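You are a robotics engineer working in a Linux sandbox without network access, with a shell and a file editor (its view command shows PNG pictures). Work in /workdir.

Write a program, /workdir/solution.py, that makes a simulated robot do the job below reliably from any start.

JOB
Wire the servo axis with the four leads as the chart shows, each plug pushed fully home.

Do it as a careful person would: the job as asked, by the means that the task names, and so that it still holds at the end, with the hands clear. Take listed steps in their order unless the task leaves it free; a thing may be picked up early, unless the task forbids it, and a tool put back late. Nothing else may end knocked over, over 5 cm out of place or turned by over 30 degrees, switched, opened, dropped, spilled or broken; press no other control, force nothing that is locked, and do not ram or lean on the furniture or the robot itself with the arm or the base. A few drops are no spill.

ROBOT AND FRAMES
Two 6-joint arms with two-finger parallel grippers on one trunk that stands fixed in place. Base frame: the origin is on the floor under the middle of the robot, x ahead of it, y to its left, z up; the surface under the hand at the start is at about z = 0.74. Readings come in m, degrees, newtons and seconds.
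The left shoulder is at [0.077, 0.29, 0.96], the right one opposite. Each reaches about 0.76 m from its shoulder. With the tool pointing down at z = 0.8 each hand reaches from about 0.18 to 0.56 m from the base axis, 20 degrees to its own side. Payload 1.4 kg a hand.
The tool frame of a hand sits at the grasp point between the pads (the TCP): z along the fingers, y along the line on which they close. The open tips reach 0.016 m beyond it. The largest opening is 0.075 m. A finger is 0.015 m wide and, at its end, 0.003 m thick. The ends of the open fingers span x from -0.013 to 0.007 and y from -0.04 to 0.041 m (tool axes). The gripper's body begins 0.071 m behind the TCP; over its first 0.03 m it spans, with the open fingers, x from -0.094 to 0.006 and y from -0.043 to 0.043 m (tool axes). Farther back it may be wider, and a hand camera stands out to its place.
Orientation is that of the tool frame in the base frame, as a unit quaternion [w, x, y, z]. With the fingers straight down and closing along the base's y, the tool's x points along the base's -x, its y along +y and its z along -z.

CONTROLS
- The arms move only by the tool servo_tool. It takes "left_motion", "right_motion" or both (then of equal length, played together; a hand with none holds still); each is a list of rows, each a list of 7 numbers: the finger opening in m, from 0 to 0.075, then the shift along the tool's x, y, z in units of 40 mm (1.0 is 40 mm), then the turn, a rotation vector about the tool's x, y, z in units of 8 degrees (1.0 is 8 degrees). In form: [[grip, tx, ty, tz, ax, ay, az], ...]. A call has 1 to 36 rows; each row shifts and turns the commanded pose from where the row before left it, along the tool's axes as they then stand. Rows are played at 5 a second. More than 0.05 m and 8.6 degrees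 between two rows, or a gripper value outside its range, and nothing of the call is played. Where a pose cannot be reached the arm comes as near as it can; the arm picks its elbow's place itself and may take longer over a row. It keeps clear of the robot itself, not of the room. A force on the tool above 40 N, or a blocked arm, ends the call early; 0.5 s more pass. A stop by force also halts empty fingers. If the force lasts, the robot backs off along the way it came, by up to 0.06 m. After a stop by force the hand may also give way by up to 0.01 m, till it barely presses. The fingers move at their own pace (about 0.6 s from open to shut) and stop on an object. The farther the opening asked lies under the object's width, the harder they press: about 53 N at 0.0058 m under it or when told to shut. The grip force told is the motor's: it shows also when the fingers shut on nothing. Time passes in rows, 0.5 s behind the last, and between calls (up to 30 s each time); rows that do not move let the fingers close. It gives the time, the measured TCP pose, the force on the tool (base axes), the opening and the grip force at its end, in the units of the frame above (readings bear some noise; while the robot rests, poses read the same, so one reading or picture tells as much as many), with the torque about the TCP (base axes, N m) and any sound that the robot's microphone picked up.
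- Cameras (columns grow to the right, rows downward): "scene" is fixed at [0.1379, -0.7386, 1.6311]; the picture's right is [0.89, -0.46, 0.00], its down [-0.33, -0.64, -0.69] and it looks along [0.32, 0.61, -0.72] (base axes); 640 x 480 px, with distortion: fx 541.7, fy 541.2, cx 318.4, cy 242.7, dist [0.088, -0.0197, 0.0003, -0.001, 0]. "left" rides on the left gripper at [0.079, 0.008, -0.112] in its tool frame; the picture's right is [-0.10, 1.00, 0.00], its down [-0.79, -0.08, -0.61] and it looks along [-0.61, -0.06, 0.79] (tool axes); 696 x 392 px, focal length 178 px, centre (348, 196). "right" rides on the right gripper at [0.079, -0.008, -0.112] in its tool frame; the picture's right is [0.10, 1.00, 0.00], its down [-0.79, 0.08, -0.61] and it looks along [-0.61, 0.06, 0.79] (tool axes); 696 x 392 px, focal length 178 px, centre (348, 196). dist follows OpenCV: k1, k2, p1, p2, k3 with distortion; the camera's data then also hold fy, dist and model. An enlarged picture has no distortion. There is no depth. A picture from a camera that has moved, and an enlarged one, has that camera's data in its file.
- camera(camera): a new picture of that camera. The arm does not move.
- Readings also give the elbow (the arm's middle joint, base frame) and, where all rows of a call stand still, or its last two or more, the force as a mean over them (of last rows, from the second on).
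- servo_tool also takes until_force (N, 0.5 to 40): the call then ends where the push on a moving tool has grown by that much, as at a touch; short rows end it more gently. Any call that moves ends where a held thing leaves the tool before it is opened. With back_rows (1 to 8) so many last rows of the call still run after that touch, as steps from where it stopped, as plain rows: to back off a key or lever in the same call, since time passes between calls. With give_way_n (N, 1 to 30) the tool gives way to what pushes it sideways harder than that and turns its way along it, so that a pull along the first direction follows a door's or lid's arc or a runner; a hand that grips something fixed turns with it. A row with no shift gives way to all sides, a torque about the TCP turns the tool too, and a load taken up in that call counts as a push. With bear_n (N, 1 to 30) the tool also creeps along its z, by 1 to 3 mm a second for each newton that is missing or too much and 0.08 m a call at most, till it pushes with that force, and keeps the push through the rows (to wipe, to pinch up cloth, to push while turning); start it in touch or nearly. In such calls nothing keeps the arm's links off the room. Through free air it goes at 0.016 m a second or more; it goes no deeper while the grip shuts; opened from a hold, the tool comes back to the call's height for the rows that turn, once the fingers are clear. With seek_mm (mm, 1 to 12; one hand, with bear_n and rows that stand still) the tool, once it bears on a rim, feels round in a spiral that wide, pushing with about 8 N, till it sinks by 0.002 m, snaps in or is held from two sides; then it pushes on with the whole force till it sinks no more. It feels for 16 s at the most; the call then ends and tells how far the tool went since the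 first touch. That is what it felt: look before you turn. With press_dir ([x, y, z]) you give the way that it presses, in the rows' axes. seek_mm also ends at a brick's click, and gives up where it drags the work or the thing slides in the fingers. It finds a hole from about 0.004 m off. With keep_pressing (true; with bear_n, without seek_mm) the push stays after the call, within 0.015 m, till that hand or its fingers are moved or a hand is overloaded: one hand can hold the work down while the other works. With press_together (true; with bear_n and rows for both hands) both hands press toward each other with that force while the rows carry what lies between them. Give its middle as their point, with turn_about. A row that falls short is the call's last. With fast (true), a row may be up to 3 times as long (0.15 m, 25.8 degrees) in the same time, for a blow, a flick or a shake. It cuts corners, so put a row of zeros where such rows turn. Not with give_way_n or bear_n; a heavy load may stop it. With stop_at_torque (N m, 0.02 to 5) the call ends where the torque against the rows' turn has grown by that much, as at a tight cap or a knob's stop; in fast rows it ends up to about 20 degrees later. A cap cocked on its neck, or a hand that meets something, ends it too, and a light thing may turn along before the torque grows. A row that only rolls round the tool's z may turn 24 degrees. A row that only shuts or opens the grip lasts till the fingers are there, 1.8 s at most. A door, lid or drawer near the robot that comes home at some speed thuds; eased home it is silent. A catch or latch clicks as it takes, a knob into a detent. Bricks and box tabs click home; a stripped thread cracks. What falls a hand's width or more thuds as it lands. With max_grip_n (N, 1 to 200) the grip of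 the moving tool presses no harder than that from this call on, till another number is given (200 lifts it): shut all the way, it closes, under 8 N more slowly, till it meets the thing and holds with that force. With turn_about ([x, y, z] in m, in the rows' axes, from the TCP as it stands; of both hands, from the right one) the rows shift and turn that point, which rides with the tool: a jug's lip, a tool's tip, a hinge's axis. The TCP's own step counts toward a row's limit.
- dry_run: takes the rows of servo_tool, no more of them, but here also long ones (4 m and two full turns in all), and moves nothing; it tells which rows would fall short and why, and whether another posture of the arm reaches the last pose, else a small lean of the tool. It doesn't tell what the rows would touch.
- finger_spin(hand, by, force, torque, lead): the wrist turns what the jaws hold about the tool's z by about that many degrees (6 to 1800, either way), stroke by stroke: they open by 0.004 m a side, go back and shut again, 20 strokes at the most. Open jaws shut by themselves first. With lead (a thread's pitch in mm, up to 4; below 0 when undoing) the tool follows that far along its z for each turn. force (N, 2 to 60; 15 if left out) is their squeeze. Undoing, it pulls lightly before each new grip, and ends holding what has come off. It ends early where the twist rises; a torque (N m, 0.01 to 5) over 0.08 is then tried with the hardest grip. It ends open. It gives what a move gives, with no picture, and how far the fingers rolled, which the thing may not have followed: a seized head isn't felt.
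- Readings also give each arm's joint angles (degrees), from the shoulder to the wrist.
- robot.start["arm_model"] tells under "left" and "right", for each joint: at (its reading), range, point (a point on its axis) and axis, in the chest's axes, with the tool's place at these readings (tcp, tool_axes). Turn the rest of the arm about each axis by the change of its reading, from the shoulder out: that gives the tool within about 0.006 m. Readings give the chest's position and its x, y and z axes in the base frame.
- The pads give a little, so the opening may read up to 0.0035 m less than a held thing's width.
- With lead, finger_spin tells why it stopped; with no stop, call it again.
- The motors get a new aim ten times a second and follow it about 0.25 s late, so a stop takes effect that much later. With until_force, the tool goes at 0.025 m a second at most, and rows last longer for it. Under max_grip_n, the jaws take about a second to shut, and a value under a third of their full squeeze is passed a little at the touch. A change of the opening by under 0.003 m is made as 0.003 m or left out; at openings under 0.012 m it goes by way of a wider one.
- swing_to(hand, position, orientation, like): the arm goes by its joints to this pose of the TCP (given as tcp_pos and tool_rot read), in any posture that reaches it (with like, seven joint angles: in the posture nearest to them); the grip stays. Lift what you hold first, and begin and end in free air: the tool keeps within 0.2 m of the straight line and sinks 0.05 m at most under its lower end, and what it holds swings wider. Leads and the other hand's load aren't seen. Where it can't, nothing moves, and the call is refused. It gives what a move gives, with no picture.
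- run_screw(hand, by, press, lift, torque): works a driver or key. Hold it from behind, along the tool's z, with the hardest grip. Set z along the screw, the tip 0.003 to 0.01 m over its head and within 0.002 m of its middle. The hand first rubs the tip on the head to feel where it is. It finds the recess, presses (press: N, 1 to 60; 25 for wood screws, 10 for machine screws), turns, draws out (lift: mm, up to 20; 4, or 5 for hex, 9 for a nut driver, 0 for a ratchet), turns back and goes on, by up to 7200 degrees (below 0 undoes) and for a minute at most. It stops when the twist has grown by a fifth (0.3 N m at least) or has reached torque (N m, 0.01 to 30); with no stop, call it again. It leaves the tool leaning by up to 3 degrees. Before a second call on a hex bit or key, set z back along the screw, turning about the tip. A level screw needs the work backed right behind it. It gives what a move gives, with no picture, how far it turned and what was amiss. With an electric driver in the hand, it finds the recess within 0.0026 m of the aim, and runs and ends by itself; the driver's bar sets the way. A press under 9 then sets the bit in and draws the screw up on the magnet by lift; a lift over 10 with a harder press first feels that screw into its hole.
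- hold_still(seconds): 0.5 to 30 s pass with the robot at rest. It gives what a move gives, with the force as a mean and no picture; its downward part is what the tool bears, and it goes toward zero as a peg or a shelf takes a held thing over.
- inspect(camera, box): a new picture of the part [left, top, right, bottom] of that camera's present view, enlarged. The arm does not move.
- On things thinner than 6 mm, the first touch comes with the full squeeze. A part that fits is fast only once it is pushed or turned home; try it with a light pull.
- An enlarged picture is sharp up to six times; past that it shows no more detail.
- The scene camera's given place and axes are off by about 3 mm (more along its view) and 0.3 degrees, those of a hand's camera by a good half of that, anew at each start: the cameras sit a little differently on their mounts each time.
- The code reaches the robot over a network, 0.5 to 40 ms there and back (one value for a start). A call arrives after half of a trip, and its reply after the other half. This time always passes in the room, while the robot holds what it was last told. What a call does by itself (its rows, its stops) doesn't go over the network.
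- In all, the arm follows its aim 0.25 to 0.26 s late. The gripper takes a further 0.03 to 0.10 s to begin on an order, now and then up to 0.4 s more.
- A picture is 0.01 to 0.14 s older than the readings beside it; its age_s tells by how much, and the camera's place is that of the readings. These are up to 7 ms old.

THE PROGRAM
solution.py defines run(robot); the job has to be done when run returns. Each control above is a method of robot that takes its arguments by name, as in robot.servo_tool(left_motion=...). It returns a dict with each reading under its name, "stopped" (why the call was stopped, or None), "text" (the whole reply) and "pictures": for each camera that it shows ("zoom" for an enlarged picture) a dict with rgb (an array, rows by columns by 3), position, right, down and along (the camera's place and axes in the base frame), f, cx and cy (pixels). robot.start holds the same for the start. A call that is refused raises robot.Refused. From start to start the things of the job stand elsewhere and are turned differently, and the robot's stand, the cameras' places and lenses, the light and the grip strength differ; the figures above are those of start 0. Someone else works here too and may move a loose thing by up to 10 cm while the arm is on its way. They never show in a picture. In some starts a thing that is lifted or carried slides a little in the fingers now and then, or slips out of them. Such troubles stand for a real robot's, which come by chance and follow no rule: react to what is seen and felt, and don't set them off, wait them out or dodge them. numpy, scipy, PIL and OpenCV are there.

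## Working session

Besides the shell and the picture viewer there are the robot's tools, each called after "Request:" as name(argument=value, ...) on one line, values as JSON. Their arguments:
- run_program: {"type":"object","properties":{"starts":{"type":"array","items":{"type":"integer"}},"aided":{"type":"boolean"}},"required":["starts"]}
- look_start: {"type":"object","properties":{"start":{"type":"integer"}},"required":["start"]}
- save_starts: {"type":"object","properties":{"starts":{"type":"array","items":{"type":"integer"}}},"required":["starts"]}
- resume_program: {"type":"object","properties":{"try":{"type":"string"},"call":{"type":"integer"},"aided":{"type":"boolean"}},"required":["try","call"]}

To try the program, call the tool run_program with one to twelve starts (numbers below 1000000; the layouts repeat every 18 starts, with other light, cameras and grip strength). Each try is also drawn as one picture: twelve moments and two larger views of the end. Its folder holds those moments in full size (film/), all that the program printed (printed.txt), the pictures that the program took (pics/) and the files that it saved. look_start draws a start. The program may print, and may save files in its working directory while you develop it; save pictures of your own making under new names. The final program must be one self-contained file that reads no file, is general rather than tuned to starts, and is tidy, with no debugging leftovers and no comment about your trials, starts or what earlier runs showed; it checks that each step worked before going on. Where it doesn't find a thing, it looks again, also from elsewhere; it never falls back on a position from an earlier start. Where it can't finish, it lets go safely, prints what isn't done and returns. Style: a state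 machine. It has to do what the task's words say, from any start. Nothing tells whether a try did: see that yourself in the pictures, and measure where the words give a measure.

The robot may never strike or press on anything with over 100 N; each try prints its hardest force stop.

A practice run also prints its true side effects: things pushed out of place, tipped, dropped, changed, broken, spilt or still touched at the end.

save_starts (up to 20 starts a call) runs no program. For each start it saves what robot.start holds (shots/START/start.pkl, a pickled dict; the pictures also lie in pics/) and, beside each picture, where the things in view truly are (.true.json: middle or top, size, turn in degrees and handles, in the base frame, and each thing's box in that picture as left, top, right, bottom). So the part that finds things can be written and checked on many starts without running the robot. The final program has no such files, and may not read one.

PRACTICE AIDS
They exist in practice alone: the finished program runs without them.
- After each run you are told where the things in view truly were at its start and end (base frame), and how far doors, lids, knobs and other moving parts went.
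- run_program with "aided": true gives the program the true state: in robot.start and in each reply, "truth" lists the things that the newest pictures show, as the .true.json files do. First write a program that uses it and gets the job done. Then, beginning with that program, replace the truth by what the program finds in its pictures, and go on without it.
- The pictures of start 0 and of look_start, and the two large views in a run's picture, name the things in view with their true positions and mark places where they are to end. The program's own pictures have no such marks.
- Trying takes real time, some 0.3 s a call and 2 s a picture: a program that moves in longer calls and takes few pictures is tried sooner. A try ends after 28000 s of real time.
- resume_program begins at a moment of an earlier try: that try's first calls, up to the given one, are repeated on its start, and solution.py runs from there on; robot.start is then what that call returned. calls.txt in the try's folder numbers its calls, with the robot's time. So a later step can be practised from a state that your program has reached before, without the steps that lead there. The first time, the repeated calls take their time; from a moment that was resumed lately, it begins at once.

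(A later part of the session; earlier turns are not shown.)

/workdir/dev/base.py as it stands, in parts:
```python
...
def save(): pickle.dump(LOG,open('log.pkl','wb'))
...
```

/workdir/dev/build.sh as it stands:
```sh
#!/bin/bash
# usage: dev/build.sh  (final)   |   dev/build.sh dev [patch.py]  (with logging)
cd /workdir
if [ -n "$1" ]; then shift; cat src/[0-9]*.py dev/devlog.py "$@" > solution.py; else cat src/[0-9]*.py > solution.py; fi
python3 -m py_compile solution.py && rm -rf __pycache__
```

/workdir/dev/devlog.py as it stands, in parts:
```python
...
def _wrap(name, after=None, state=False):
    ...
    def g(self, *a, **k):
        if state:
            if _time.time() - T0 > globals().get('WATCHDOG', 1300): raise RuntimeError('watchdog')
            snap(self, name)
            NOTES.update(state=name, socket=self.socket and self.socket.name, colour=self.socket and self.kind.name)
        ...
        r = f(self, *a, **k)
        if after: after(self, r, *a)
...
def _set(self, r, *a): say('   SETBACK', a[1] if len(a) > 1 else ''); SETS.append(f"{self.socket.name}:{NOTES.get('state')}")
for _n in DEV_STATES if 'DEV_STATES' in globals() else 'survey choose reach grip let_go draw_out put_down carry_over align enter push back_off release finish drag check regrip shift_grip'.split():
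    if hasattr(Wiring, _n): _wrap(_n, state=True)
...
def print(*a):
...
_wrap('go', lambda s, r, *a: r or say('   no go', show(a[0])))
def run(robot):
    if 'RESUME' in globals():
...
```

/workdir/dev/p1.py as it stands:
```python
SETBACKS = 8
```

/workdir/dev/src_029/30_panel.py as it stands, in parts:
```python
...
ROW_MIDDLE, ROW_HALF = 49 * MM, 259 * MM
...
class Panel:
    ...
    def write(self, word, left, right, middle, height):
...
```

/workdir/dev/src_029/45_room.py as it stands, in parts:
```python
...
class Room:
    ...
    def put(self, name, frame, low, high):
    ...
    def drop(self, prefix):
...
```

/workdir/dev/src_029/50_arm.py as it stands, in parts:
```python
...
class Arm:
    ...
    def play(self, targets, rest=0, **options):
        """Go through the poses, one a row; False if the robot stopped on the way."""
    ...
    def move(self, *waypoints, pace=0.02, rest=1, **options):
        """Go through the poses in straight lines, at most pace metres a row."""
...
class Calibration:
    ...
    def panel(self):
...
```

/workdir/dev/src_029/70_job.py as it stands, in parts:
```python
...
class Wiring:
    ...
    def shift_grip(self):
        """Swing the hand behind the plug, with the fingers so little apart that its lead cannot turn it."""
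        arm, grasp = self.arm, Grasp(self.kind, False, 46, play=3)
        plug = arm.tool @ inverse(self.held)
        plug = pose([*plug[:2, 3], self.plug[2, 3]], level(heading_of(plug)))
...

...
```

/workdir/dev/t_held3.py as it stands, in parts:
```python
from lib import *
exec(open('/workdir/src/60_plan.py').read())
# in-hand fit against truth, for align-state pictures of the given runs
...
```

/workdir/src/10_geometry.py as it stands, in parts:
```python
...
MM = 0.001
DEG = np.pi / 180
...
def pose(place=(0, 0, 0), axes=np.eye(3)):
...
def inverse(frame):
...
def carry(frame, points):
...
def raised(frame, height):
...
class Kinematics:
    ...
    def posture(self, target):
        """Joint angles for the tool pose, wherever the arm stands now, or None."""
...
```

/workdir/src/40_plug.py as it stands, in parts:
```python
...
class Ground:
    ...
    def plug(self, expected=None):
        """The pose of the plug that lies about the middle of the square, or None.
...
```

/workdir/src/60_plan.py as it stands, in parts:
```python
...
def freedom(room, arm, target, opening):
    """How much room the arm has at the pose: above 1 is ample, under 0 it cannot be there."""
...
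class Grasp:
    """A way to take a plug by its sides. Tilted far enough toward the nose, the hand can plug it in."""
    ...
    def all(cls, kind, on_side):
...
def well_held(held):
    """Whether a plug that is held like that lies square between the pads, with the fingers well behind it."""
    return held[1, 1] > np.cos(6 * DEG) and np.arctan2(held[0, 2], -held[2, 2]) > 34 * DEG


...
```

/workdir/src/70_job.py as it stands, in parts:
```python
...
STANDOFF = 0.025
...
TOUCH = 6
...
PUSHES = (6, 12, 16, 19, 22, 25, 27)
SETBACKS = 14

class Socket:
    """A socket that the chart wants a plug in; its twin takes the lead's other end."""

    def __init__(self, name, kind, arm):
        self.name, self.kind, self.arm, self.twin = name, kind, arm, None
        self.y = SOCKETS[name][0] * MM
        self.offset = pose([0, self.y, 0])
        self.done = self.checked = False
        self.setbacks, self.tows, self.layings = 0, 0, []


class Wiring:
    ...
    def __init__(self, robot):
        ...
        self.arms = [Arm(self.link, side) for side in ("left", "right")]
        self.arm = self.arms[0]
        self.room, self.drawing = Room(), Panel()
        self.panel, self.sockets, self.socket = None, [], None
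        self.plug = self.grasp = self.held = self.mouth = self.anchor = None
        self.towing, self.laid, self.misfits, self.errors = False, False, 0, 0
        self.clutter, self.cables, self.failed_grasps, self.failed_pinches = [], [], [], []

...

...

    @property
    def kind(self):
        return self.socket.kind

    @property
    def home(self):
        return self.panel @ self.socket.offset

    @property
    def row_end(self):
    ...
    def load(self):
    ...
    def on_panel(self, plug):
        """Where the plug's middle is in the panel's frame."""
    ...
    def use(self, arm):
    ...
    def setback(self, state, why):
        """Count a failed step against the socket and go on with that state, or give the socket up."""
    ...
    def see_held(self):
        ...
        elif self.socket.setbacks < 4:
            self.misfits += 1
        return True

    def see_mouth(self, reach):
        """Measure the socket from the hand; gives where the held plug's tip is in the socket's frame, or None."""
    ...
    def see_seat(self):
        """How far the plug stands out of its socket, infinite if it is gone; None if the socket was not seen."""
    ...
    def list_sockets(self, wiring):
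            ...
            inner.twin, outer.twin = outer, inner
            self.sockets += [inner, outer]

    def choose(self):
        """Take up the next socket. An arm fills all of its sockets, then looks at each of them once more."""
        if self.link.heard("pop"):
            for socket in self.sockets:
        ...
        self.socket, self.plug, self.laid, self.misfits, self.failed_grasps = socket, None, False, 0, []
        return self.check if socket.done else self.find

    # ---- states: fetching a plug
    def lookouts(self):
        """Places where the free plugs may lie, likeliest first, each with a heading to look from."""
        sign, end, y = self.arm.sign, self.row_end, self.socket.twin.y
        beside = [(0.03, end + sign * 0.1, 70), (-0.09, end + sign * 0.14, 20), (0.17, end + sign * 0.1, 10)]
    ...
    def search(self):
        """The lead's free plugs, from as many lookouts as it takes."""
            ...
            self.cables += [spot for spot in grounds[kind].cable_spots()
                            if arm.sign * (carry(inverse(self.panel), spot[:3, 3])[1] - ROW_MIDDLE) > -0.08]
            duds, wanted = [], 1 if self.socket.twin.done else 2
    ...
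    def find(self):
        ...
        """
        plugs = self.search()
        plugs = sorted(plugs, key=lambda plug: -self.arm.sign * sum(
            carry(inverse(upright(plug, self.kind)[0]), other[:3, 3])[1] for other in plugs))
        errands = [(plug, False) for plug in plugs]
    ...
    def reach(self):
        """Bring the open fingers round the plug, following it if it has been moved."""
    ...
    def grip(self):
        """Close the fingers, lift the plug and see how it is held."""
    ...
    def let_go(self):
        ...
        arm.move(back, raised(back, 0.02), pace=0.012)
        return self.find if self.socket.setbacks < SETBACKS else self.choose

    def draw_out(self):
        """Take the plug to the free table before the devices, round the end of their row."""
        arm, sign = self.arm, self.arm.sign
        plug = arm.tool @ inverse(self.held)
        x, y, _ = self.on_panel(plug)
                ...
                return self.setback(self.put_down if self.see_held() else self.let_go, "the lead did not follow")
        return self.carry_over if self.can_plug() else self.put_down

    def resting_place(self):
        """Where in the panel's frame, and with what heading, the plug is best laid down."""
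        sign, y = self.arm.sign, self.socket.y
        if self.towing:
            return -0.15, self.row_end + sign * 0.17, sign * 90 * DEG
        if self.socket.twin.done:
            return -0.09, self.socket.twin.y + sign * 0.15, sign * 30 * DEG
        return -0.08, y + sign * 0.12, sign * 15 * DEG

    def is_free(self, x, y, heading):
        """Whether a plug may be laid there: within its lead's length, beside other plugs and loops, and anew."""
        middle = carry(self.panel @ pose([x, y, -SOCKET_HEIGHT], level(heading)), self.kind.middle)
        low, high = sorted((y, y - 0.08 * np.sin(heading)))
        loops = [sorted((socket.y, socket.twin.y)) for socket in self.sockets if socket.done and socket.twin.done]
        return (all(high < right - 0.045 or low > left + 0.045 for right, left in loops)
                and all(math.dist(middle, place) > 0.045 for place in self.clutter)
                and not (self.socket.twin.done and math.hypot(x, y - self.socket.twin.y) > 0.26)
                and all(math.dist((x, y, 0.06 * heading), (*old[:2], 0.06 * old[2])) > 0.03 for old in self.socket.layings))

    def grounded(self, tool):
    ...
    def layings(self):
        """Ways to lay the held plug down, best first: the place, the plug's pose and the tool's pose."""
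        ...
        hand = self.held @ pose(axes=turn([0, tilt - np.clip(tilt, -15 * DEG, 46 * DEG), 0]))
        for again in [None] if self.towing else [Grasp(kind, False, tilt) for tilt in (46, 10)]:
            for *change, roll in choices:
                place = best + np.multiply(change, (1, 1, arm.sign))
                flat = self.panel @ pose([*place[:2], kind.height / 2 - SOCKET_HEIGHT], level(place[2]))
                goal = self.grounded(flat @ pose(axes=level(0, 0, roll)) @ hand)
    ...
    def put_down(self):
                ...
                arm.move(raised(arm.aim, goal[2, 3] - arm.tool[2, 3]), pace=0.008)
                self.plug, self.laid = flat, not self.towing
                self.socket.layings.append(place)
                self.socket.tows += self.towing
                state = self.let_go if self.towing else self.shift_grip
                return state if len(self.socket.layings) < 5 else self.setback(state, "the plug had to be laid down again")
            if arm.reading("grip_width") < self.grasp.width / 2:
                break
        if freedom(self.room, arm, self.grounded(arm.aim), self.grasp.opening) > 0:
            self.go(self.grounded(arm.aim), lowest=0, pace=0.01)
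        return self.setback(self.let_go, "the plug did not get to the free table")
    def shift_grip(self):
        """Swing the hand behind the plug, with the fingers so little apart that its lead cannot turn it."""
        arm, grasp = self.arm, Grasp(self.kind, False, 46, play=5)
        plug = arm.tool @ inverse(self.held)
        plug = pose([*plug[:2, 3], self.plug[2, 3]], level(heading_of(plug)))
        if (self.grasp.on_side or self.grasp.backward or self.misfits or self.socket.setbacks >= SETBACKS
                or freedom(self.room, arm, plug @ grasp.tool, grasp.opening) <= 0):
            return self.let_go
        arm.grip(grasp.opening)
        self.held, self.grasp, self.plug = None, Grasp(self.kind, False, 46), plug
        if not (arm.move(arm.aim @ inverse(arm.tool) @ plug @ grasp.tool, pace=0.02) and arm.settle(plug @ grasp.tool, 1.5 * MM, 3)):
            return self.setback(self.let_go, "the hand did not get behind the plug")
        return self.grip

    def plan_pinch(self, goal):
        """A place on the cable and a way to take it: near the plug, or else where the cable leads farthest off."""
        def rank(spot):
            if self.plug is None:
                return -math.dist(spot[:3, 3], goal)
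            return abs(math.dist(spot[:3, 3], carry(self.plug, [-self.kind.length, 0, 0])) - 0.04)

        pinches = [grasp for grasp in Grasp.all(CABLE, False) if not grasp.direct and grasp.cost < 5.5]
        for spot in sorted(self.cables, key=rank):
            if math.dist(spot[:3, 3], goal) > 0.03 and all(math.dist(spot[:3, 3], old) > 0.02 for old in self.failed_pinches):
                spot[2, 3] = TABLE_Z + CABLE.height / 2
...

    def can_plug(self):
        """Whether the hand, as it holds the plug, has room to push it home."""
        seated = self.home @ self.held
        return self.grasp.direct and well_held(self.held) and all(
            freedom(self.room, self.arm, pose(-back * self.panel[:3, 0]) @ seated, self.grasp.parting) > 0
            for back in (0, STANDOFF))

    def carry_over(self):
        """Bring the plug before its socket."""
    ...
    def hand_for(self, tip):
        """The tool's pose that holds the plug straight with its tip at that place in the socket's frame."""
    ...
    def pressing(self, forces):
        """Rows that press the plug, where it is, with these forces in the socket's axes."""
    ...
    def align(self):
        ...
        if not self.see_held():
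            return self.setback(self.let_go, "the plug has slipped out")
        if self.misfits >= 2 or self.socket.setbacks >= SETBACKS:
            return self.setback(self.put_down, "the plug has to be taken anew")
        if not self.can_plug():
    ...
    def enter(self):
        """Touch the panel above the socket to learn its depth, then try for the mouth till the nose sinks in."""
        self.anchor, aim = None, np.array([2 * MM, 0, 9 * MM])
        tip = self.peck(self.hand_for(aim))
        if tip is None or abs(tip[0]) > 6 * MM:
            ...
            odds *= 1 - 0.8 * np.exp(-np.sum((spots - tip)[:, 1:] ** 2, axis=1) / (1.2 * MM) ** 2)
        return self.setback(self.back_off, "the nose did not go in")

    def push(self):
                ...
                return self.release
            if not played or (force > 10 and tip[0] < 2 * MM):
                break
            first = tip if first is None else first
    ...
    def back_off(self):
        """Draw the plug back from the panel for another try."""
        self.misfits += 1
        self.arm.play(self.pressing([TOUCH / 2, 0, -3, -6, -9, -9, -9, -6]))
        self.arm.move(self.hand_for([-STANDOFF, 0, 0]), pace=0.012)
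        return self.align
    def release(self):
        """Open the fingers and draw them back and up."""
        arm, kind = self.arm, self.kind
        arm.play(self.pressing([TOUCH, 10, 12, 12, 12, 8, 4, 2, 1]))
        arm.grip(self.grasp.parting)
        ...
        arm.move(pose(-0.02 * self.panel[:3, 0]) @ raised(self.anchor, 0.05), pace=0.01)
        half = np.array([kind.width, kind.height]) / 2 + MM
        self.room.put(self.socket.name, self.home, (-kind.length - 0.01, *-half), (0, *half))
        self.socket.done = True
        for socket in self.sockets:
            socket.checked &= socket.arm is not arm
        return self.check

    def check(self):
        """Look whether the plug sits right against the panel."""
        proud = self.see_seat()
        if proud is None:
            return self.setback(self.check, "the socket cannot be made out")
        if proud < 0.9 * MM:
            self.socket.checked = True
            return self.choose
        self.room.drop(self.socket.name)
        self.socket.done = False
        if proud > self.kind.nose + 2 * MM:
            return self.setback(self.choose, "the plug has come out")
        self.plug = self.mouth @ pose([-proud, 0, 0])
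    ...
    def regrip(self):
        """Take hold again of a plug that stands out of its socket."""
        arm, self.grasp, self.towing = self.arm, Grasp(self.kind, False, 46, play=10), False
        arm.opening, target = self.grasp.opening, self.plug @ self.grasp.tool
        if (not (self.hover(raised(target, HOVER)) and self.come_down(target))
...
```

```bash
cd /workdir/dev; python3 sm.py 030_start14 | head -5; ./tr.sh 030_start14 381 545 | grep  'plug \|grasp\|held\|SETB\|no go' | cut -c1-130; python3 t_wide.py 3 0.6 030_start14:381:470
```

```text
030_start14
  drive ENC@34: FtrgDl Frg aE2P4 ok c-0.5
  motor ENC@86: FrgDSl FrgDSg aE3P4 ok c-0.5
  drive MOTOR@141: FrgDS<stopped in row 3 (right hand): the h>[hand did not get behind plug]l Frg aE2P4 ok c-1.0
  motor MOTOR@196: FrgDSl FrgDSl FrgDSgDSgD[plug had to be laid down aga]Sg a[plug has to be taken anew]D[plug had to be laid down aga]Sl Frg aE2P4 ok c-0.75 c-0.0 c-0.25 c-1.0
 plug 386 [399.1 96.3 748.7] [107.6 2 0.7] true [[403 96 749] 108.0 92]
 plug 393 [327.2 22.8 752.1] [96 -1.7 2.2] true [[330 20 749] 97.0 88]
 grasp 46 0 0 True 18 False true [[330 20 749] 97.0 88 [403 96 749] 108.0 92]
 plug 395 [400.8 95.8 748.4] [107.5 1.8 0] true [[403 96 749] 108.0 92]
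 held 399 True tip [-14 0.4 -2.7] [-46 -1 0] w 0.0211 0.68
 plug 406 [395.3 107.9 749] [110.6 5.3 0.4] true [[399 109 750] 111.0 95]
 plug 407 [324.1 28.6 751.9] [101 -3.1 3.5] true [[329 27 748] 103.0 87]
 grasp 42 0 0 True 18 False true [[329 27 748] 103.0 87 [399 109 750] 111.0 95]
 plug 409 [396.7 108.1 749.7] [110.8 5.2 0.5] true [[399 109 750] 111.0 95]
 held 415 True tip [-14 0.7 -4.4] [-42 -1 -1.3] w 0.0211 0.69
 plug 422 [325.4 27 752.7] [104.5 -2.7 0] true [[329 24 749] 105.0 86]
 plug 423 [381.4 115.2 749.4] [117.6 5.1 0.2] true [[385 116 750] 118.0 95]
 grasp 42 0 0 True 18 False true [[329 24 749] 105.0 86 [385 116 750] 118.0 95]
 plug 425 [382.3 115.2 749.5] [117.8 5 0.4] true [[385 116 750] 118.0 95]
 held 430 True tip [-13.9 0.6 -4.8] [-41 0 0] w 0.0211 0.67
 plug 437 [324.4 31.8 752] [110.3 -1.4 -0.6] true [[328 30 748] 110.0 89]
 plug 438 [381.8 150 749.5] [-176.7 2.5 0.7] true [[386 149 748] -176.0 90]
 grasp 25 0 0 True 18 False true [[328 30 748] 110.0 89 [386 149 748] -176.0 90]
 plug 440 [383.2 150.2 747.5] [-176.4 0.1 -0] true [[386 149 748] -176.0 90]
 held 445 True tip [-14 0.8 -4.3] [-25 0 0] w 0.0211 0.69
 plug 452 [324.3 30 752.6] [108.9 -1.4 -0.2] true [[328 28 748] 109.0 88]
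 plug 453 [364 119 748.9] [-160.5 2.4 0.6] true [[367 118 748] -160.0 90]
 grasp 25 0 0 True 18 False true [[328 28 748] 109.0 88 [367 118 748] -160.0 90]
 plug 455 [364.4 118.8 747.5] [-160.5 0.1 -0.1] true [[367 118 748] -160.0 90]
 held 460 True tip [-12 0.8 -4.7] [-25 0 0] w 0.0211 0.7
 SETBACK the plug had to be laid down again
 plug 467 [357.1 122.8 747.4] [-149.8 1.9 1.1] true [[360 122 748] -149.0 90]
 plug 468 [324 29.1 750.2] [109.7 -2.6 -0.5] true [[327 28 748] 111.0 88]
 grasp -20 0 0 False 18 False true [[327 28 748] 111.0 88 [360 122 748] -149.0 90]
 plug 470 [357.3 121.7 746.8] [-149.3 2.2 0.2] true [[360 122 748] -149.0 90]
 held 474 True tip [-17.2 -0.7 -1.9] [-25 1 0.1] w 0.0215 0.76
 SETBACK the plug had to be laid down again
 SETBACK the fingers did not close on the plug alone
 plug 485 [364.4 184.4 752.6] [32.9 5.2 -7.3] true [[367 184 752] 31.0 88]
 plug 486 [324.7 43 753.6] [114.1 -2.5 -4.9] true [[328 41 750] 115.0 85]
 grasp 42 0 0 False 18 False true [[328 41 750] 115.0 85 [367 184 752] 31.0 88]
 plug 488 [363.8 185.2 751.5] [29.9 -2.3 -26.3] true [[367 184 752] 31.0 88]
 plug 490 [364.1 185.5 751.7] [29.7 -2.2 -26.6] true [[367 184 752] 31.0 88]
 held 496 True tip [-17.5 -0.6 2.1] [47 -0 0] w 0.0207 0.7
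 held 498 True tip [-16.5 -0.6 1.7] [47 -0 0] w 0.0207 0.63
 plug 517 [330.8 19.5 746.7] [80 -1.8 0.8] true [[334 22 748] 80.0 89]
 grasp 10 0 0 True 18 False true [[334 22 748] 80.0 89 [466 7 785] 0.0 90]
 plug 519 [331.7 21.1 749.1] [79.7 -1.3 -1.1] true [[334 22 748] 80.0 89]
 held 526 True tip [-14.1 0.6 -4] [-11 1.5 0] w 0.0211 0.78
 plug 533 [370.7 84.9 745.7] [36.3 -3.4 4.2] true [[373 86 749] 35.0 84]
 grasp 46 0 0 False 18 False true [[373 86 749] 35.0 84 [466 7 785] 0.0 90]
 plug 535 [369.5 86.6 748.8] [34.8 -6.1 0.2] true [[373 86 749] 35.0 84]
 held 542 True tip [-24.5 -0.8 -3.5] [46 1 0] w 0.0211 0.54
 held 544 True tip [-23.4 -0.8 -3.8] [48 -0 0] w 0.0211 0.57
```

View /workdir/v/m.png

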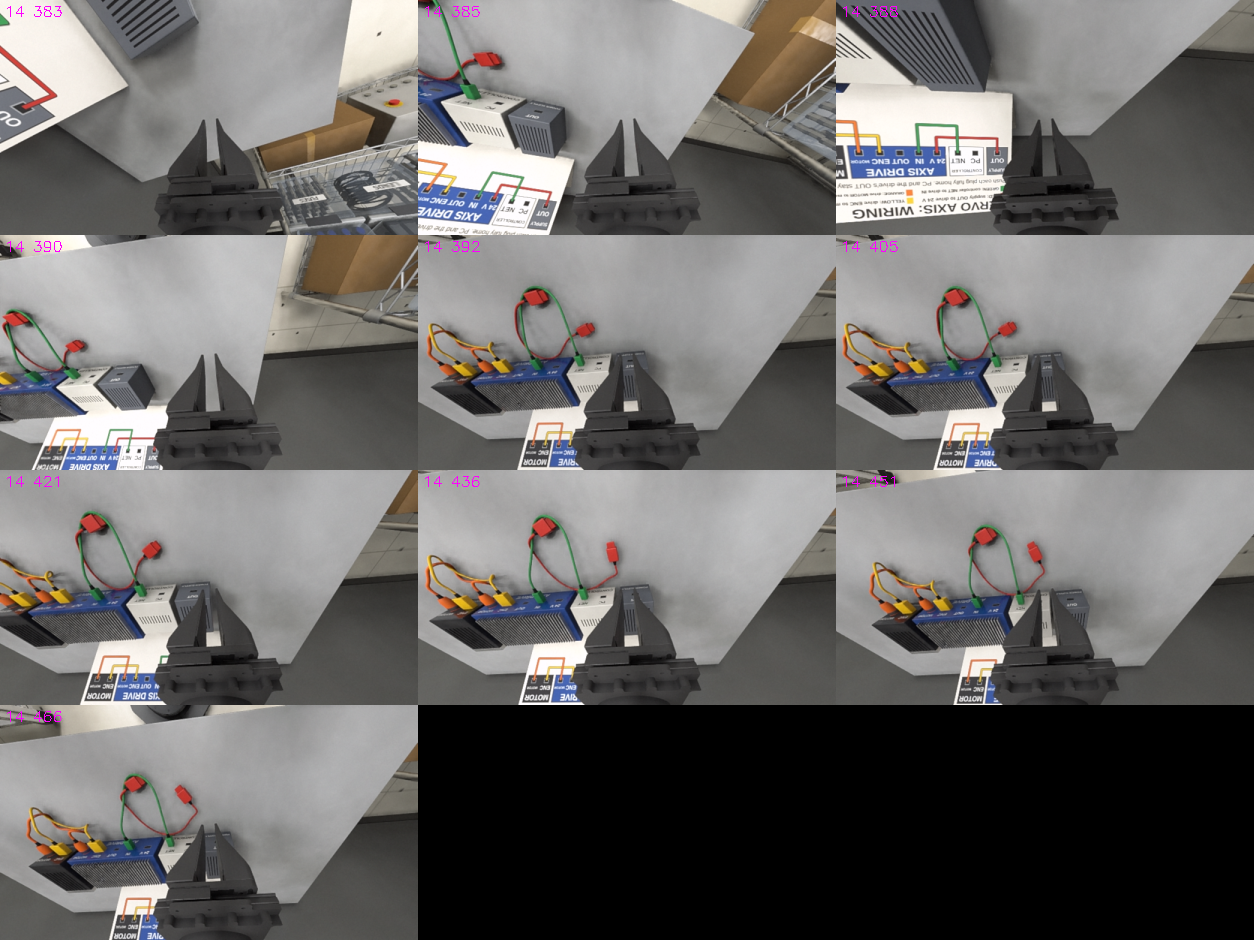

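```bash
cd /workdir; for r in 029 030; do python3 dev/sm.py $r > /tmp/s; echo $r Sg-ok $(grep -o 'Sg a' /tmp/s | wc -l) Sg-again $(grep -o 'SgD' /tmp/s | wc -l) Sg-fail $(grep -o 'Sg\[' /tmp/s | wc -l) S-fail $(grep -o 'S\[hand' /tmp/s | wc -l); done
python3 - <<'E'
def sub(f,a,b,n=1):
    s=open(f).read(); assert s.count(a)==n,(f,a,s.count(a)); open(f,'w').write(s.replace(a,b))
J='src/70_job.py'
sub(J,'SETBACKS = 14','SETBACKS = 24')
sub(J,'''    """A socket that the chart wants a plug in; its twin takes the lead's other end."""

    def __init__(self, name, kind, arm):
        self.name, self.kind, self.arm, self.twin = name, kind, arm, None
''','''    """A socket that the chart wants a plug in; its twin takes the lead's other end.

    The arm on the lead's side fetches the plug. It plugs it in too, unless the socket is beyond its reach.
    """

    def __init__(self, name, kind, arm):
        self.name, self.kind, self.arm, self.plugger, self.twin = name, kind, arm, arm, None
''')
sub(J,'''        self.towing, self.laid, self.misfits, self.errors = False, False, 0, 0
''','''        self.towing = self.laid = self.entered = False
        self.misfits = self.errors = 0
''')
sub(J,'''    @property
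    def row_end(self):
        return ROW_MIDDLE + self.arm.sign * ROW_HALF
''','''    @property
    def outward(self):
        """The sign of y toward the side that the lead comes from."""
        return self.socket.arm.sign

    @property
    def row_end(self):
        return ROW_MIDDLE + self.outward * ROW_HALF
''')
sub(J,'''            self.sockets += [inner, outer]
''','''            self.sockets += [inner, outer]
            beyond = self.panel @ inner.offset @ pose([0.018, 0, 0]) @ Grasp(inner.kind, False, 46).held
            if arm.kinematics.posture(beyond) is None:
                inner.plugger = next(other for other in self.arms if other is not arm)
''')
sub(J,'sign, end, y = self.arm.sign, self.row_end','sign, end, y = self.outward, self.row_end')
sub(J,'if arm.sign * (carry(inverse(self.panel), spot','if self.outward * (carry(inverse(self.panel), spot')
sub(J,'''        plugs = self.search()
        plugs = sorted(plugs, key=lambda plug: -self.arm.sign * sum(
''','''        is_near = self.laid and abs(self.on_panel(self.plug)[1] - self.socket.y) < 0.2
        self.use(self.socket.plugger if is_near else self.socket.arm)
        plugs = self.search()
        plugs = sorted(plugs, key=lambda plug: -self.outward * sum(
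''')
sub(J,'''        return self.find if self.socket.setbacks < SETBACKS else self.choose
''','''        if self.entered:
            return self.check
        return self.find if self.socket.setbacks < SETBACKS else self.choose
''')
sub(J,'arm, sign = self.arm, self.arm.sign\n','arm, sign = self.arm, self.outward\n')
sub(J,'''        """Where in the panel's frame, and with what heading, the plug is best laid down."""
        sign, y = self.arm.sign, self.socket.y
        if self.towing:
            return -0.15, self.row_end + sign * 0.17, sign * 90 * DEG
        if self.socket.twin.done:
            return -0.09, self.socket.twin.y + sign * 0.15, sign * 30 * DEG
        return -0.08, y + sign * 0.12, sign * 15 * DEG
''','''        """Where in the panel's frame, and with what heading, the plug is best laid down.

        A plug that has to be laid down time and again goes where its lead is stretched out, to uncurl it.
        """
        socket, end = self.socket, self.row_end
        if self.towing:
            places = [(-0.15, end, 0.17, 90)]
        elif socket.twin.done:
            places = [(-0.09, socket.twin.y, 0.15, 30), (-0.07, socket.twin.y, 0.23, 70), (-0.13, socket.twin.y, 0.18, 45)]
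        else:
            places = [(-0.08, socket.y, 0.12, 15), (-0.07, end, 0.03, 30), (0.08, end, 0.13, 0)]
        x, y, aside, heading = places[len(socket.layings) // 2 % len(places)]
        return x, y + self.outward * aside, self.outward * heading * DEG
''')
sub(J,'''        """Whether a plug may be laid there: within its lead's length, beside other plugs and loops, and anew."""
''','''        """Whether a plug may be laid there: within its lead's length, and beside other plugs and loops."""
''')
sub(J,'''                and not (self.socket.twin.done and math.hypot(x, y - self.socket.twin.y) > 0.26)
                and all(math.dist((x, y, 0.06 * heading), (*old[:2], 0.06 * old[2])) > 0.03 for old in self.socket.layings))
''','''                and not (self.socket.twin.done and math.hypot(x, y - self.socket.twin.y) > 0.26))
''')
sub(J,'''        for again in [None] if self.towing else [Grasp(kind, False, tilt) for tilt in (46, 10)]:
            for *change, roll in choices:
                place = best + np.multiply(change, (1, 1, arm.sign))
''','''        for again in [Grasp(kind, False, tilt) for tilt in (46, 10) if not self.towing] + [None]:
            for *change, roll in choices:
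                place = best + np.multiply(change, (1, 1, self.outward))
                if again and any(math.hypot(*(place - old) * (1, 1, 0.06)) < 0.035 for old in self.socket.layings[-2:]):
                    continue
''')
sub(J,'''                self.plug, self.laid = flat, not self.towing
                self.socket.layings.append(place)
                self.socket.tows += self.towing
                state = self.let_go if self.towing else self.shift_grip
                return state if len(self.socket.layings) < 5 else self.setback(state, "the plug had to be laid down again")
''','''                self.plug, self.laid = flat, not self.towing
                if self.towing:
                    self.socket.tows += 1
                    return self.let_go
                self.socket.layings.append(place)
                if len(self.socket.layings) > 4:
                    return self.setback(self.shift_grip, "the plug had to be laid down again")
                return self.shift_grip
''')
sub(J,'''        arm, grasp = self.arm, Grasp(self.kind, False, 46, play=5)
''','''        arm, grasp = self.arm, Grasp(self.kind, False, 46, play=3)
''')
sub(J,'''                or freedom(self.room, arm, plug @ grasp.tool, grasp.opening) <= 0):
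            return self.let_go
        arm.grip(grasp.opening)
''','''                or arm is not self.socket.plugger or freedom(self.room, arm, plug @ grasp.tool, grasp.opening) <= 0):
            return self.let_go
        rears_up = self.grasp.direct and not well_held(self.held)
        arm.grip(grasp.opening)
''')
sub(J,'''            return self.setback(self.let_go, "the hand did not get behind the plug")
        return self.grip
''','''            return self.setback(self.let_go, "the hand did not get behind the plug")
        return self.flatten if rears_up else self.grip

    def flatten(self):
        """Take a plug that its lead tips up lightly and high, and press it flat on the table."""
        arm, anchor = self.arm, self.arm.aim
        arm.move(raised(anchor, 0.006))
        arm.grip(0.0, max_grip_n=5)
        forces = [(0, 0, -force) for force in (0, 2, 4, 5, 5, 5, 2, 0)]
        arm.play(arm.pressing(anchor, forces, carry(anchor, [0, 0, 0.016])))
        arm.grip(0.0, max_grip_n=200)
        return self.grip
''')
sub(J,'''        return self.grasp.direct and well_held(self.held) and all(
''','''        return self.arm is self.socket.plugger and self.grasp.direct and well_held(self.held) and all(
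''')
sub(J,'''            return self.setback(self.let_go, "the plug has slipped out")
''','''            return self.setback(self.let_go, "the plug has slipped out")
        self.entered = False
''')
sub(J,'''        self.anchor, aim = None, np.array([2 * MM, 0, 9 * MM])
''','''        self.anchor, self.entered, aim = None, True, np.array([2 * MM, 0, 9 * MM])
        for socket in self.sockets:
            socket.checked &= socket.arm is not self.arm
''')
sub(J,'''        return self.setback(self.back_off, "the nose did not go in")
''','''        self.misfits += 1
        return self.setback(self.back_off, "the nose did not go in")
''')
sub(J,'''        """Draw the plug back from the panel for another try."""
        self.misfits += 1
        self.arm.play(self.pressing([TOUCH / 2, 0, -3, -6, -9, -9, -9, -6]))
''','''        """Draw the plug back from the panel for another try; if it sticks in the socket, leave it there."""
        self.misfits += 1
        self.arm.play(self.pressing([TOUCH / 2, 0, -3, -6, -9, -9, -9, -6]))
        tip = self.see_mouth(20)
        if tip is not None and tip[0] > 3 * MM and math.hypot(*tip[1:]) < 4 * MM:
            self.anchor = self.hand_for(tip * (1, 0.3, 0.3))
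            return self.release
''')
sub(J,'''        arm, kind = self.arm, self.kind
        arm.play(self.pressing([TOUCH, 10''','''        arm = self.arm
        arm.play(self.pressing([TOUCH, 10''')
sub(J,'''        half = np.array([kind.width, kind.height]) / 2 + MM
        self.room.put(self.socket.name, self.home, (-kind.length - 0.01, *-half), (0, *half))
        self.socket.done = True
        for socket in self.sockets:
            socket.checked &= socket.arm is not arm
        return self.check
''','''        return self.check
''')
sub(J,'''        proud = self.see_seat()
        if proud is None:
            return self.setback(self.check, "the socket cannot be made out")
        if proud < 0.9 * MM:
            self.socket.checked = True
            return self.choose
        self.room.drop(self.socket.name)
        self.socket.done = False
        if proud > self.kind.nose + 2 * MM:
''','''        socket, kind, self.entered = self.socket, self.kind, False
        half = np.array([kind.width, kind.height]) / 2 + MM
        self.room.put(socket.name, self.home, (-kind.length - 0.01, *-half), (0, *half))
        proud = self.see_seat()
        if proud is None:
            socket.done = True
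            return self.setback(self.check, "the socket cannot be made out")
        socket.done = socket.checked = proud < 0.9 * MM
        if socket.done:
            return self.choose
        self.room.drop(socket.name)
        if proud > kind.nose + 2 * MM:
''')
sub(J,'''        arm, self.grasp, self.towing = self.arm, Grasp(self.kind, False, 46, play=10), False
''','''        self.use(self.socket.plugger)
        arm, self.grasp, self.towing, self.entered = self.arm, Grasp(self.kind, False, 46, play=10), False, True
''')
E
sed -i "s/ check regrip shift_grip'/ check regrip shift_grip flatten'/; s/'WATCHDOG', 1300/'WATCHDOG', 1900/" dev/devlog.py; echo "SETBACKS = 14" > dev/p1.py
cat > dev/p2.py <<'E'
RESUME=('030_start19',265)
WATCHDOG=330
_thaw=thaw
def thaw(b,r):
    w=_thaw(b,r); w.entered=False
    for s in w.sockets: s.plugger=getattr(s,'plugger',s.arm)
    w.sockets=[s for s in w.sockets if s.kind is w.kind or s.done]
    return w
E
dev/build.sh dev dev/p2.py; cd dev; python3 - <<'E'
from off import *
import glob
for d in sorted(glob.glob('/workdir/runs/029_*')+glob.glob('/workdir/runs/030_*')):
    run=d.split('/')[-1]; S=pickle.load(open(d+'/snaps.pkl','rb')); w=state(run,sorted(S)[2]); o=[]
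    for s in w.sockets[::2]:
        k=s.arm.kinematics
        o.append(max([x for x in range(0,120,4) if k.posture(w.panel@s.offset@pose([x*MM,0,0])@Grasp(s.kind,False,46).held) is not None],default=-1))
    print(run[4:],o,end='; ')
E
```

```text
029 Sg-ok 30 Sg-again 12 Sg-fail 2 S-fail 3
030 Sg-ok 25 Sg-again 10 Sg-fail 1 S-fail 0
start0 [116, 116, 116, 116]; start10 [116, 116, 116, 116]; start11 [116, 116, 116, 116]; start12 [116, 116, 116, 116]; start13 [116, 116, 116, 116]; start2 [116, 116, 116, 116]; start4 [116, 116, 116, 116]; start5 [116, 116, 116, 116]; start6 [116, 116, 116, 116]; start7 [116, 116, 116, 116]; start8 [116, 116, 116, 116]; start9 [116, 116, 116, 116]; start13 [116, 116, 116, 116]; start14 [116, 116, 116, 116]; start15 [116, 116, 116, 116]; start16 [116, 116, 116, 116]; start17 [12, 116, 60, 116]; start19 [116, 116, 116, 116]; start21 [116, 116, 116, 116]; start4 [116, 116, 116, 116]; start8 [116, 116, 116, 116]; 
```

Request:
resume_program(try="030_start19", call=265, aided=true)

```text
start 19: the program ran to its end; ended at 523 s after 0 calls; force stops 0; side effects: rig green lead a is still touched; rig green lead is still touched; picture: runs/031_start19/film.png
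truly, at the start (base frame, m): red power lead middle [0.436, 0.287, 0.744]; red plug middle [0.44, 0.399, 0.748], turned -26.0 degrees; red plug middle [0.521, 0.36, 0.748], turned -26.0 degrees; green network lead middle [0.551, 0.173, 0.79]; green plug middle [0.475, 0.225, 0.747], turned 17.0 degrees; yellow encoder lead middle [0.31, -0.359, 0.743]; yellow plug middle [0.292, -0.469, 0.747], turned -166.0 degrees; yellow plug middle [0.379, -0.447, 0.747], turned -166.0 degrees; orange motor lead middle [0.672, -0.328, 0.745]; orange plug middle [0.601, -0.416, 0.75], turned 164.0 degrees; orange plug middle [0.688, -0.44, 0.75], turned 165.0 degrees
truly, at the end (base frame, m): red power lead middle [0.435, 0.287, 0.744]; red plug middle [0.44, 0.399, 0.748], turned -26.0 degrees; red plug middle [0.524, 0.358, 0.748], turned -29.0 degrees; green network lead middle [0.341, -0.04, 0.81]; green plug middle [0.341, 0.082, 0.782], turned -36.0 degrees; green plug middle [0.468, -0.086, 0.785], turned -90.0 degrees; yellow encoder lead middle [0.364, -0.223, 0.77]; yellow plug middle [0.463, -0.275, 0.785], turned -90.0 degrees; yellow plug middle [0.463, -0.172, 0.785], turned -90.0 degrees; orange motor lead middle [0.362, -0.266, 0.772]; orange plug middle [0.464, -0.319, 0.785], turned -90.0 degrees; orange plug middle [0.464, -0.215, 0.785], turned -91.0 degrees
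Traceback (most recent call last):
  File "solution.py", line 1980, in run
    state = state()
  File "solution.py", line 1929, in g
    if _time.time() - T0 > globals().get('WATCHDOG', 1900): raise RuntimeError('watchdog')
                                                            ^^^^^^^^^^^^^^^^^^^^^^^^^^^^^^
RuntimeError: watchdog

done 5 real 430s setbacks 0
```

```bash
cd /workdir; sed -i 's/^def run(robot):$/def run(robot):\n    global T0; T0 = _time.time()/' dev/devlog.py; dev/build.sh dev dev/p2.py
```

```text
(no output)
```

Request:
resume_program(try="030_start19", call=265, aided=true)

```text
start 19: the program ran to its end; ended at 709 s after 117 calls; force stops 0; side effects: rig green lead a is still touched; rig green lead is still touched; picture: runs/032_start19/film.png
truly, at the start (base frame, m): red power lead middle [0.436, 0.287, 0.744]; red plug middle [0.44, 0.399, 0.748], turned -26.0 degrees; red plug middle [0.521, 0.36, 0.748], turned -26.0 degrees; green network lead middle [0.551, 0.173, 0.79]; green plug middle [0.475, 0.225, 0.747], turned 17.0 degrees; yellow encoder lead middle [0.31, -0.359, 0.743]; yellow plug middle [0.292, -0.469, 0.747], turned -166.0 degrees; yellow plug middle [0.379, -0.447, 0.747], turned -166.0 degrees; orange motor lead middle [0.672, -0.328, 0.745]; orange plug middle [0.601, -0.416, 0.75], turned 164.0 degrees; orange plug middle [0.688, -0.44, 0.75], turned 165.0 degrees
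truly, at the end (base frame, m): red power lead middle [0.435, 0.287, 0.744]; red plug middle [0.44, 0.399, 0.748], turned -26.0 degrees; red plug middle [0.524, 0.358, 0.748], turned -29.0 degrees; green network lead middle [0.356, -0.054, 0.816]; green plug middle [0.399, 0.021, 0.787], turned -88.0 degrees; green plug middle [0.467, -0.086, 0.785], turned -90.0 degrees; yellow encoder lead middle [0.364, -0.223, 0.77]; yellow plug middle [0.463, -0.275, 0.785], turned -90.0 degrees; yellow plug middle [0.463, -0.172, 0.785], turned -90.0 degrees; orange motor lead middle [0.362, -0.266, 0.772]; orange plug middle [0.464, -0.319, 0.785], turned -90.0 degrees; orange plug middle [0.464, -0.215, 0.785], turned -91.0 degrees; wiring chart middle [0.784, 0.002, 0.873], turned -90.0 degrees
Traceback (most recent call last):
  File "solution.py", line 1981, in run
    state = state()
  File "solution.py", line 1929, in g
    if _time.time() - T0 > globals().get('WATCHDOG', 1900): raise RuntimeError('watchdog')
                                                            ^^^^^^^^^^^^^^^^^^^^^^^^^^^^^^
RuntimeError: watchdog

done 5 real 330s setbacks 9 put_down enter align put_down put_down put_down put_down align put_down
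```

```bash
cd /workdir; dev/tr.sh 032_start19 | grep -v '^DRAW\|^CARRY\|^GRIP\|^PUT_D\|mouth' | cut -c1-130 | head -50
```

```text
resumed put_down drift 9.999999999998899e-05
SHIFT_GRIP controller NET call 267
FLATTEN controller NET call 270
 held 277 True tip [-14.9 0.5 -4.9] [30 1 1.6] w 0.0141 0.49
SHIFT_GRIP controller NET call 279
FLATTEN controller NET call 282
 held 289 True tip [-13.4 0.4 -6.8] [30 1 0.3] w 0.0141 0.49
SHIFT_GRIP controller NET call 291
FLATTEN controller NET call 293
 held 300 True tip [-11.2 0.8 -4.5] [37 0 0] w 0.0141 0.43
SHIFT_GRIP controller NET call 302
 held 307 True tip [-10.7 0.7 -5.2] [31 0 1.3] w 0.0143 0.48
 SETBACK the plug had to be laid down again
SHIFT_GRIP controller NET call 309
FLATTEN controller NET call 311
 held 318 True tip [-18.3 0.7 1.5] [35 1 0.2] w 0.0141 0.41
ALIGN controller NET call 319
 held 320 True tip [-17.3 0.7 1.3] [35 0.5 1.3] w 0.0141 0.41
ENTER controller NET call 321
 SETBACK the panel is not where it was seen
BACK_OFF controller NET call 323
ALIGN controller NET call 326
 held 327 True tip [-17.3 0.7 1.3] [35 0.5 1.3] w 0.0141 0.38
 SETBACK the plug has to be taken anew
 SETBACK the plug had to be laid down again
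SHIFT_GRIP controller NET call 329
LET_GO controller NET call 329
FIND controller NET call 331
 plug 334 [340.5 36.5 744.6] [55.2 1.1 0.6] true [[331 43 747] 56.0 90]
 grasp 10 0 0 False 18 False true [[331 43 747] 56.0 90 [467 -86 785] 0.0 90]
REACH controller NET call 334
 plug 336 [341.1 37.3 745] [54.9 0.4 0.8] true [[331 43 747] 56.0 90]
 held 341 True tip [-15.1 0.5 -5.4] [9 -0 1.3] w 0.0139 0.7
 SETBACK the plug had to be laid down again
SHIFT_GRIP controller NET call 343
 held 348 True tip [-18.5 0.7 -2.2] [27 0 1.3] w 0.0141 0.49
 SETBACK the plug had to be laid down again
SHIFT_GRIP controller NET call 350
FLATTEN controller NET call 352
 held 359 True tip [-11.6 0.5 -4.7] [32 1 0.2] w 0.0141 0.49
 SETBACK the plug had to be laid down again
SHIFT_GRIP controller NET call 361
FLATTEN controller NET call 364
 held 371 True tip [-18.5 0 -2.4] [46 -0 0] w 0.0139 0.37
ALIGN controller NET call 372
 held 373 True tip [-10.7 0.7 -1.9] [35 -3.4 -2] w 0.0139 0.39
 SETBACK the plug has slid in the fingers
 SETBACK the plug had to be laid down again
SHIFT_GRIP controller NET call 375
 held 381 True tip [-18.5 0 -2.4] [46 -0 0] w 0.0141 0.36
```

```bash
cd /workdir/dev; python3 - <<'E'
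import pickle,numpy as np
L=pickle.load(open('/workdir/runs/032_start19/log.pkl','rb'))['log']
for c in list(range(266,278))+list(range(360,372)):
    e=L[c-1-265]; r=e['readings']
    print(c,e['notes']['state'][:5],np.round(np.array(r['left_tcp_pos'])*1000),r['left_wrist_force'],r['left_grip_width'],r['left_finger_force'],[([round(x*1000) for x in t['centre']],t.get('tilt') or t.get('top_z')) for t in e['out'].get('truth',[]) if 'green' in t['name'] and t['centre'][0]<.46])
E
python3 -c "
from PIL import Image; import glob
f=sorted(glob.glob('/workdir/runs/032_start19/film/*.png')); print(f[-1],Image.open(f[-1]).size,len(f))
ims=[Image.open(x) for x in (f[-6],f[-4],f[-2])]; W,H=ims[0].size
o=Image.new('RGB',(W*3//2,H//2))
for i,m in enumerate(ims): o.paste(m.resize((W//2,H//2)),(i*W//2,0))
o.save('/workdir/v/m.png')"
```

```text
266 put_d [362.  56. 786.] [-0.2, -0.3, -0.5] 0.0141 54.6 [([353, -46, 817], 0.858), ([373, 57, 780], 89)]
267 put_d [362.  56. 758.] [-0.3, 0.2, 0.1] 0.0141 55.6 [([350, -43, 802], 0.839), ([372, 57, 752], 89)]
268 shift [362.  57. 758.] [-0.2, -0.5, -0.4] 0.018 0.1 [([351, -42, 801], 0.839), ([371, 59, 748], 91)]
269 shift [364.  55. 754.] [0.9, 0.3, 0.3] 0.018 0.1 [([344, -48, 791], 0.822), ([370, 56, 753], 108)]
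270 shift [363.  55. 754.] [0.1, 0.7, 1.4] 0.018 0.0 [([343, -48, 790], 0.821), ([369, 57, 754], 109)]
271 flatt [361.  58. 755.] [0.2, 0.1, -0.6] 0.018 0.5 [([343, -46, 791], 0.821), ([367, 59, 754], 108)]
272 flatt [361.  57. 755.] [0.9, -0.7, -0.2] 0.015 4.1 [([342, -45, 790], 0.82), ([368, 58, 754], 108)]
273 flatt [362.  58. 754.] [-0.7, 1.7, 0.4] 0.015 4.2 [([342, -46, 789], 0.818), ([369, 58, 753], 105)]
274 flatt [362.  57. 754.] [0.1, 1.2, 0.6] 0.0141 48.1 [([342, -46, 789], 0.818), ([369, 58, 753], 105)]
275 grip [362.  57. 754.] [-0.7, -0.1, 0.8] 0.0141 48.0 [([342, -46, 789], 0.818), ([369, 58, 753], 105)]
276 grip [361.  58. 784.] [-0.1, 0.3, -0.6] 0.0141 47.9 [([343, -45, 807], 0.842), ([368, 59, 782], 105)]
277 grip [361.  58. 784.] [-0.1, 0.3, -0.6] 0.0141 47.9 [([343, -45, 807], 0.842), ([368, 59, 782], 105)]
360 put_d [392. 136. 782.] [0.1, 0.4, -0.2] 0.0141 49.0 [([371, 1, 814], 0.845), ([397, 136, 778], 89)]
361 put_d [392. 136. 756.] [0.3, -0.7, 0.5] 0.0141 48.3 [([370, 5, 800], 0.829), ([396, 136, 752], 89)]
362 shift [391. 136. 756.] [0.0, 0.3, 0.5] 0.018 0.6 [([361, -8, 794], 0.822), ([384, 125, 754], 107)]
363 shift [388. 131. 756.] [0.6, 0.2, -0.1] 0.018 0.7 [([358, -10, 793], 0.821), ([379, 121, 754], 109)]
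364 shift [386. 131. 754.] [1.2, -1.0, -1.0] 0.018 0.4 [([359, -10, 795], 0.825), ([377, 121, 752], 102)]
365 flatt [384. 133. 755.] [-0.2, 0.7, 0.2] 0.018 0.3 [([358, -9, 795], 0.824), ([375, 122, 752], 103)]
366 flatt [384. 133. 755.] [-0.5, 1.2, -0.1] 0.0152 5.6 [([355, -8, 794], 0.822), ([375, 123, 753], 104)]
367 flatt [384. 131. 752.] [1.0, -1.0, 0.5] 0.0147 3.9 [([357, -7, 797], 0.826), ([375, 121, 750], 97)]
368 flatt [384. 131. 751.] [0.8, 0.0, 0.1] 0.0139 52.1 [([357, -7, 797], 0.826), ([374, 121, 750], 97)]
369 grip [384. 131. 751.] [0.3, -0.2, 0.4] 0.0139 52.1 [([357, -7, 797], 0.826), ([374, 121, 750], 97)]
370 grip [384. 133. 785.] [-0.8, 0.4, -1.4] 0.0139 52.0 [([358, -11, 813], 0.846), ([373, 121, 782], 96)]
371 grip [384. 133. 785.] [-0.8, 0.4, -1.4] 0.0139 52.0 [([358, -11, 813], 0.846), ([373, 121, 782], 96)]
/workdir/runs/032_start19/film/11_709s.png (640, 400) 12
```

View /workdir/v/m.png

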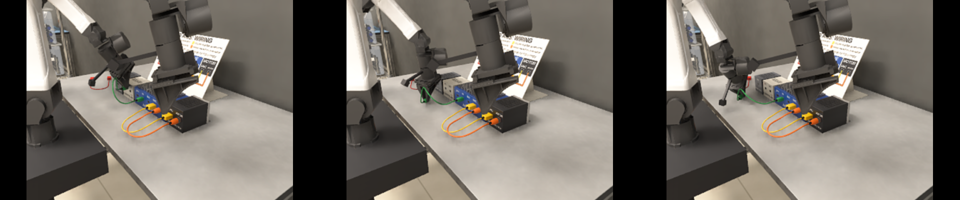

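```bash
cd /workdir; python3 -c "
from PIL import Image; import glob
f=sorted(glob.glob('/workdir/runs/032_start19/film/*.png'))
ims=[Image.open(x).crop((100,110,420,310)).resize((640,400),Image.LANCZOS) for x in (f[-4],f[-2])]
o=Image.new('RGB',(1280,400))
for i,m in enumerate(ims): o.paste(m,(i*640,0))
o.save('/workdir/v/m.png')"; cd dev; python3 - <<'E'
import pickle,numpy as np
L=pickle.load(open('/workdir/runs/030_start19/log.pkl','rb'))
def f(o): return [([round(x*1000) for x in t['centre']],t.get('tilt') or round(t.get('top_z')*1000),t.get('yaw')) for t in o.get('truth',[]) if 'green' in t['name']]
print(f(L['start']))
for c in (180,185,186,188,190,191,192,194,198,207,208,209,252):
    e=L['log'][c-1]; print(c,e['notes']['state'][:5],f(e['out']))
E
```

```text
[([551, 173, 790], 838, None), ([475, 225, 747], 90, 17.0)]
180 find [([551, 173, 790], 838, None), ([475, 225, 747], 90, 17.0), ([561, 251, 747], 90, 17.0)]
185 reach [([551, 173, 790], 838, None), ([475, 225, 747], 90, 17.0), ([561, 251, 747], 90, 17.0)]
186 reach [([551, 173, 790], 838, None), ([475, 225, 747], 90, 17.0), ([561, 251, 747], 90, 17.0)]
188 grip [([551, 173, 790], 838, None), ([474, 225, 748], 90, 18.0), ([561, 251, 747], 90, 17.0)]
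190 grip [([557, 171, 802], 852, None), ([474, 225, 781], 90, 17.0)]
191 put_d [([405, 258, 800], 847, None), ([327, 342, 783], 90, -1.0)]
192 put_d [([401, 260, 788], 832, None), ([327, 343, 756], 90, -1.0)]
194 let_g [([402, 261, 785], 828, None), ([324, 344, 749], 90, 2.0)]
198 find [([402, 261, 785], 828, None), ([324, 344, 749], 90, 2.0), ([519, 303, 747], 90, -52.0)]
207 grip [([394, 262, 798], 840, None), ([324, 344, 747], 90, 4.0), ([511, 302, 765], 84, -51.0)]
208 draw_ [([295, 289, 813], 853, None), ([317, 357, 751], 90, -26.0), ([409, 298, 806], 90, -71.0)]
209 carry [([322, -24, 805], 842, None), ([344, 86, 747], 90, -43.0), ([428, -83, 787], 90, -91.0)]
252 relea [([347, -32, 802], 838, None), ([344, 84, 747], 90, -35.0), ([468, -86, 785], 90, -90.0)]
```

View /workdir/v/m.png

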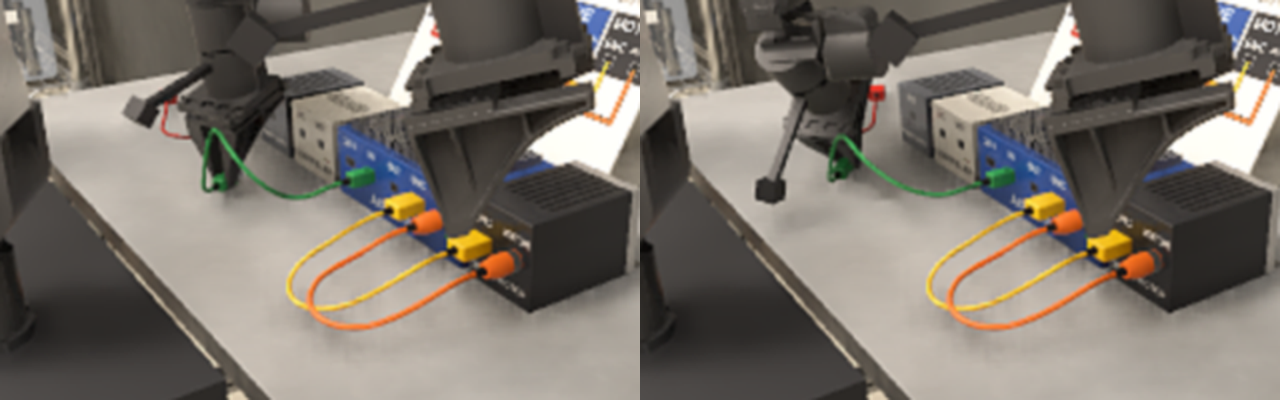

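```bash
cd /workdir; python3 - <<'E'
import re
def sub(f,a,b,n=1):
    s=open(f).read(); assert s.count(a)==n,(f,a,s.count(a)); open(f,'w').write(s.replace(a,b))
J='src/70_job.py'
s=open(J).read()
a=s.index('        return self.flatten if rears_up'); b=s.index('    def plan_pinch')
s=s[:a]+'        return self.grip\n\n'+s[b:]
s=s.replace('        rears_up = self.grasp.direct and not well_held(self.held)\n','')
a=s.index('    def can_plug'); b=s.index('    def carry_over')
s=s[:a]+'''    def room_to_push(self):
        """How deep the hand, as it holds the plug, has room to push it in; 0 if that is too little.

        Where the lead keeps spoiling the grip, part of the way will do: in the socket the plug can be taken better.
        """
        def has_room(depth):
            return freedom(self.room, self.arm, self.home @ pose([depth - self.kind.nose, 0, 0]) @ self.held,
                           self.grasp.parting) > 0

        if not (self.arm is self.socket.plugger and self.grasp.direct and well_held(self.held) and has_room(-STANDOFF)):
            return 0
        return next(filter(has_room, [self.kind.nose] + [5 * MM] * (len(self.socket.layings) > 1)), 0)

'''+s[b:]
s=s.replace('self.can_plug()','self.room_to_push()')
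open(J,'w').write(s)
sub(J,'''            if not played or (force > 10 and tip[0] < 2 * MM):
''','''            if 0 < self.room_to_push() <= min(tip[0], 5 * MM):
                return self.release
            if not played or (force > 10 and tip[0] < 2 * MM):
''')
sub('src/60_plan.py','> 34 * DEG','> 22 * DEG')
E
dev/build.sh dev dev/p2.py; python3 - <<'E'
import glob,json,pickle
for s in range(18):
    o={}
    for f in glob.glob(f'/workdir/shots/{s}/**/*.true.json',recursive=True):
        d=json.load(open(f)); d=d if isinstance(d,list) else next(v for v in d.values() if isinstance(v,list))
        for t in d:
            if 'lead' in t['name']: o[t['name'][0]]=round(t['top_z']*1000)
    print(s,{k:v for k,v in o.items() if v>756},end=' ')
E
```

```text
0 {'r': 774} 1 {'g': 838} 2 {} 3 {} 4 {} 5 {} 6 {} 7 {} 8 {} 9 {} 10 {} 11 {'o': 776} 12 {} 13 {} 14 {'r': 771} 15 {'o': 761} 16 {} 17 {} 
```

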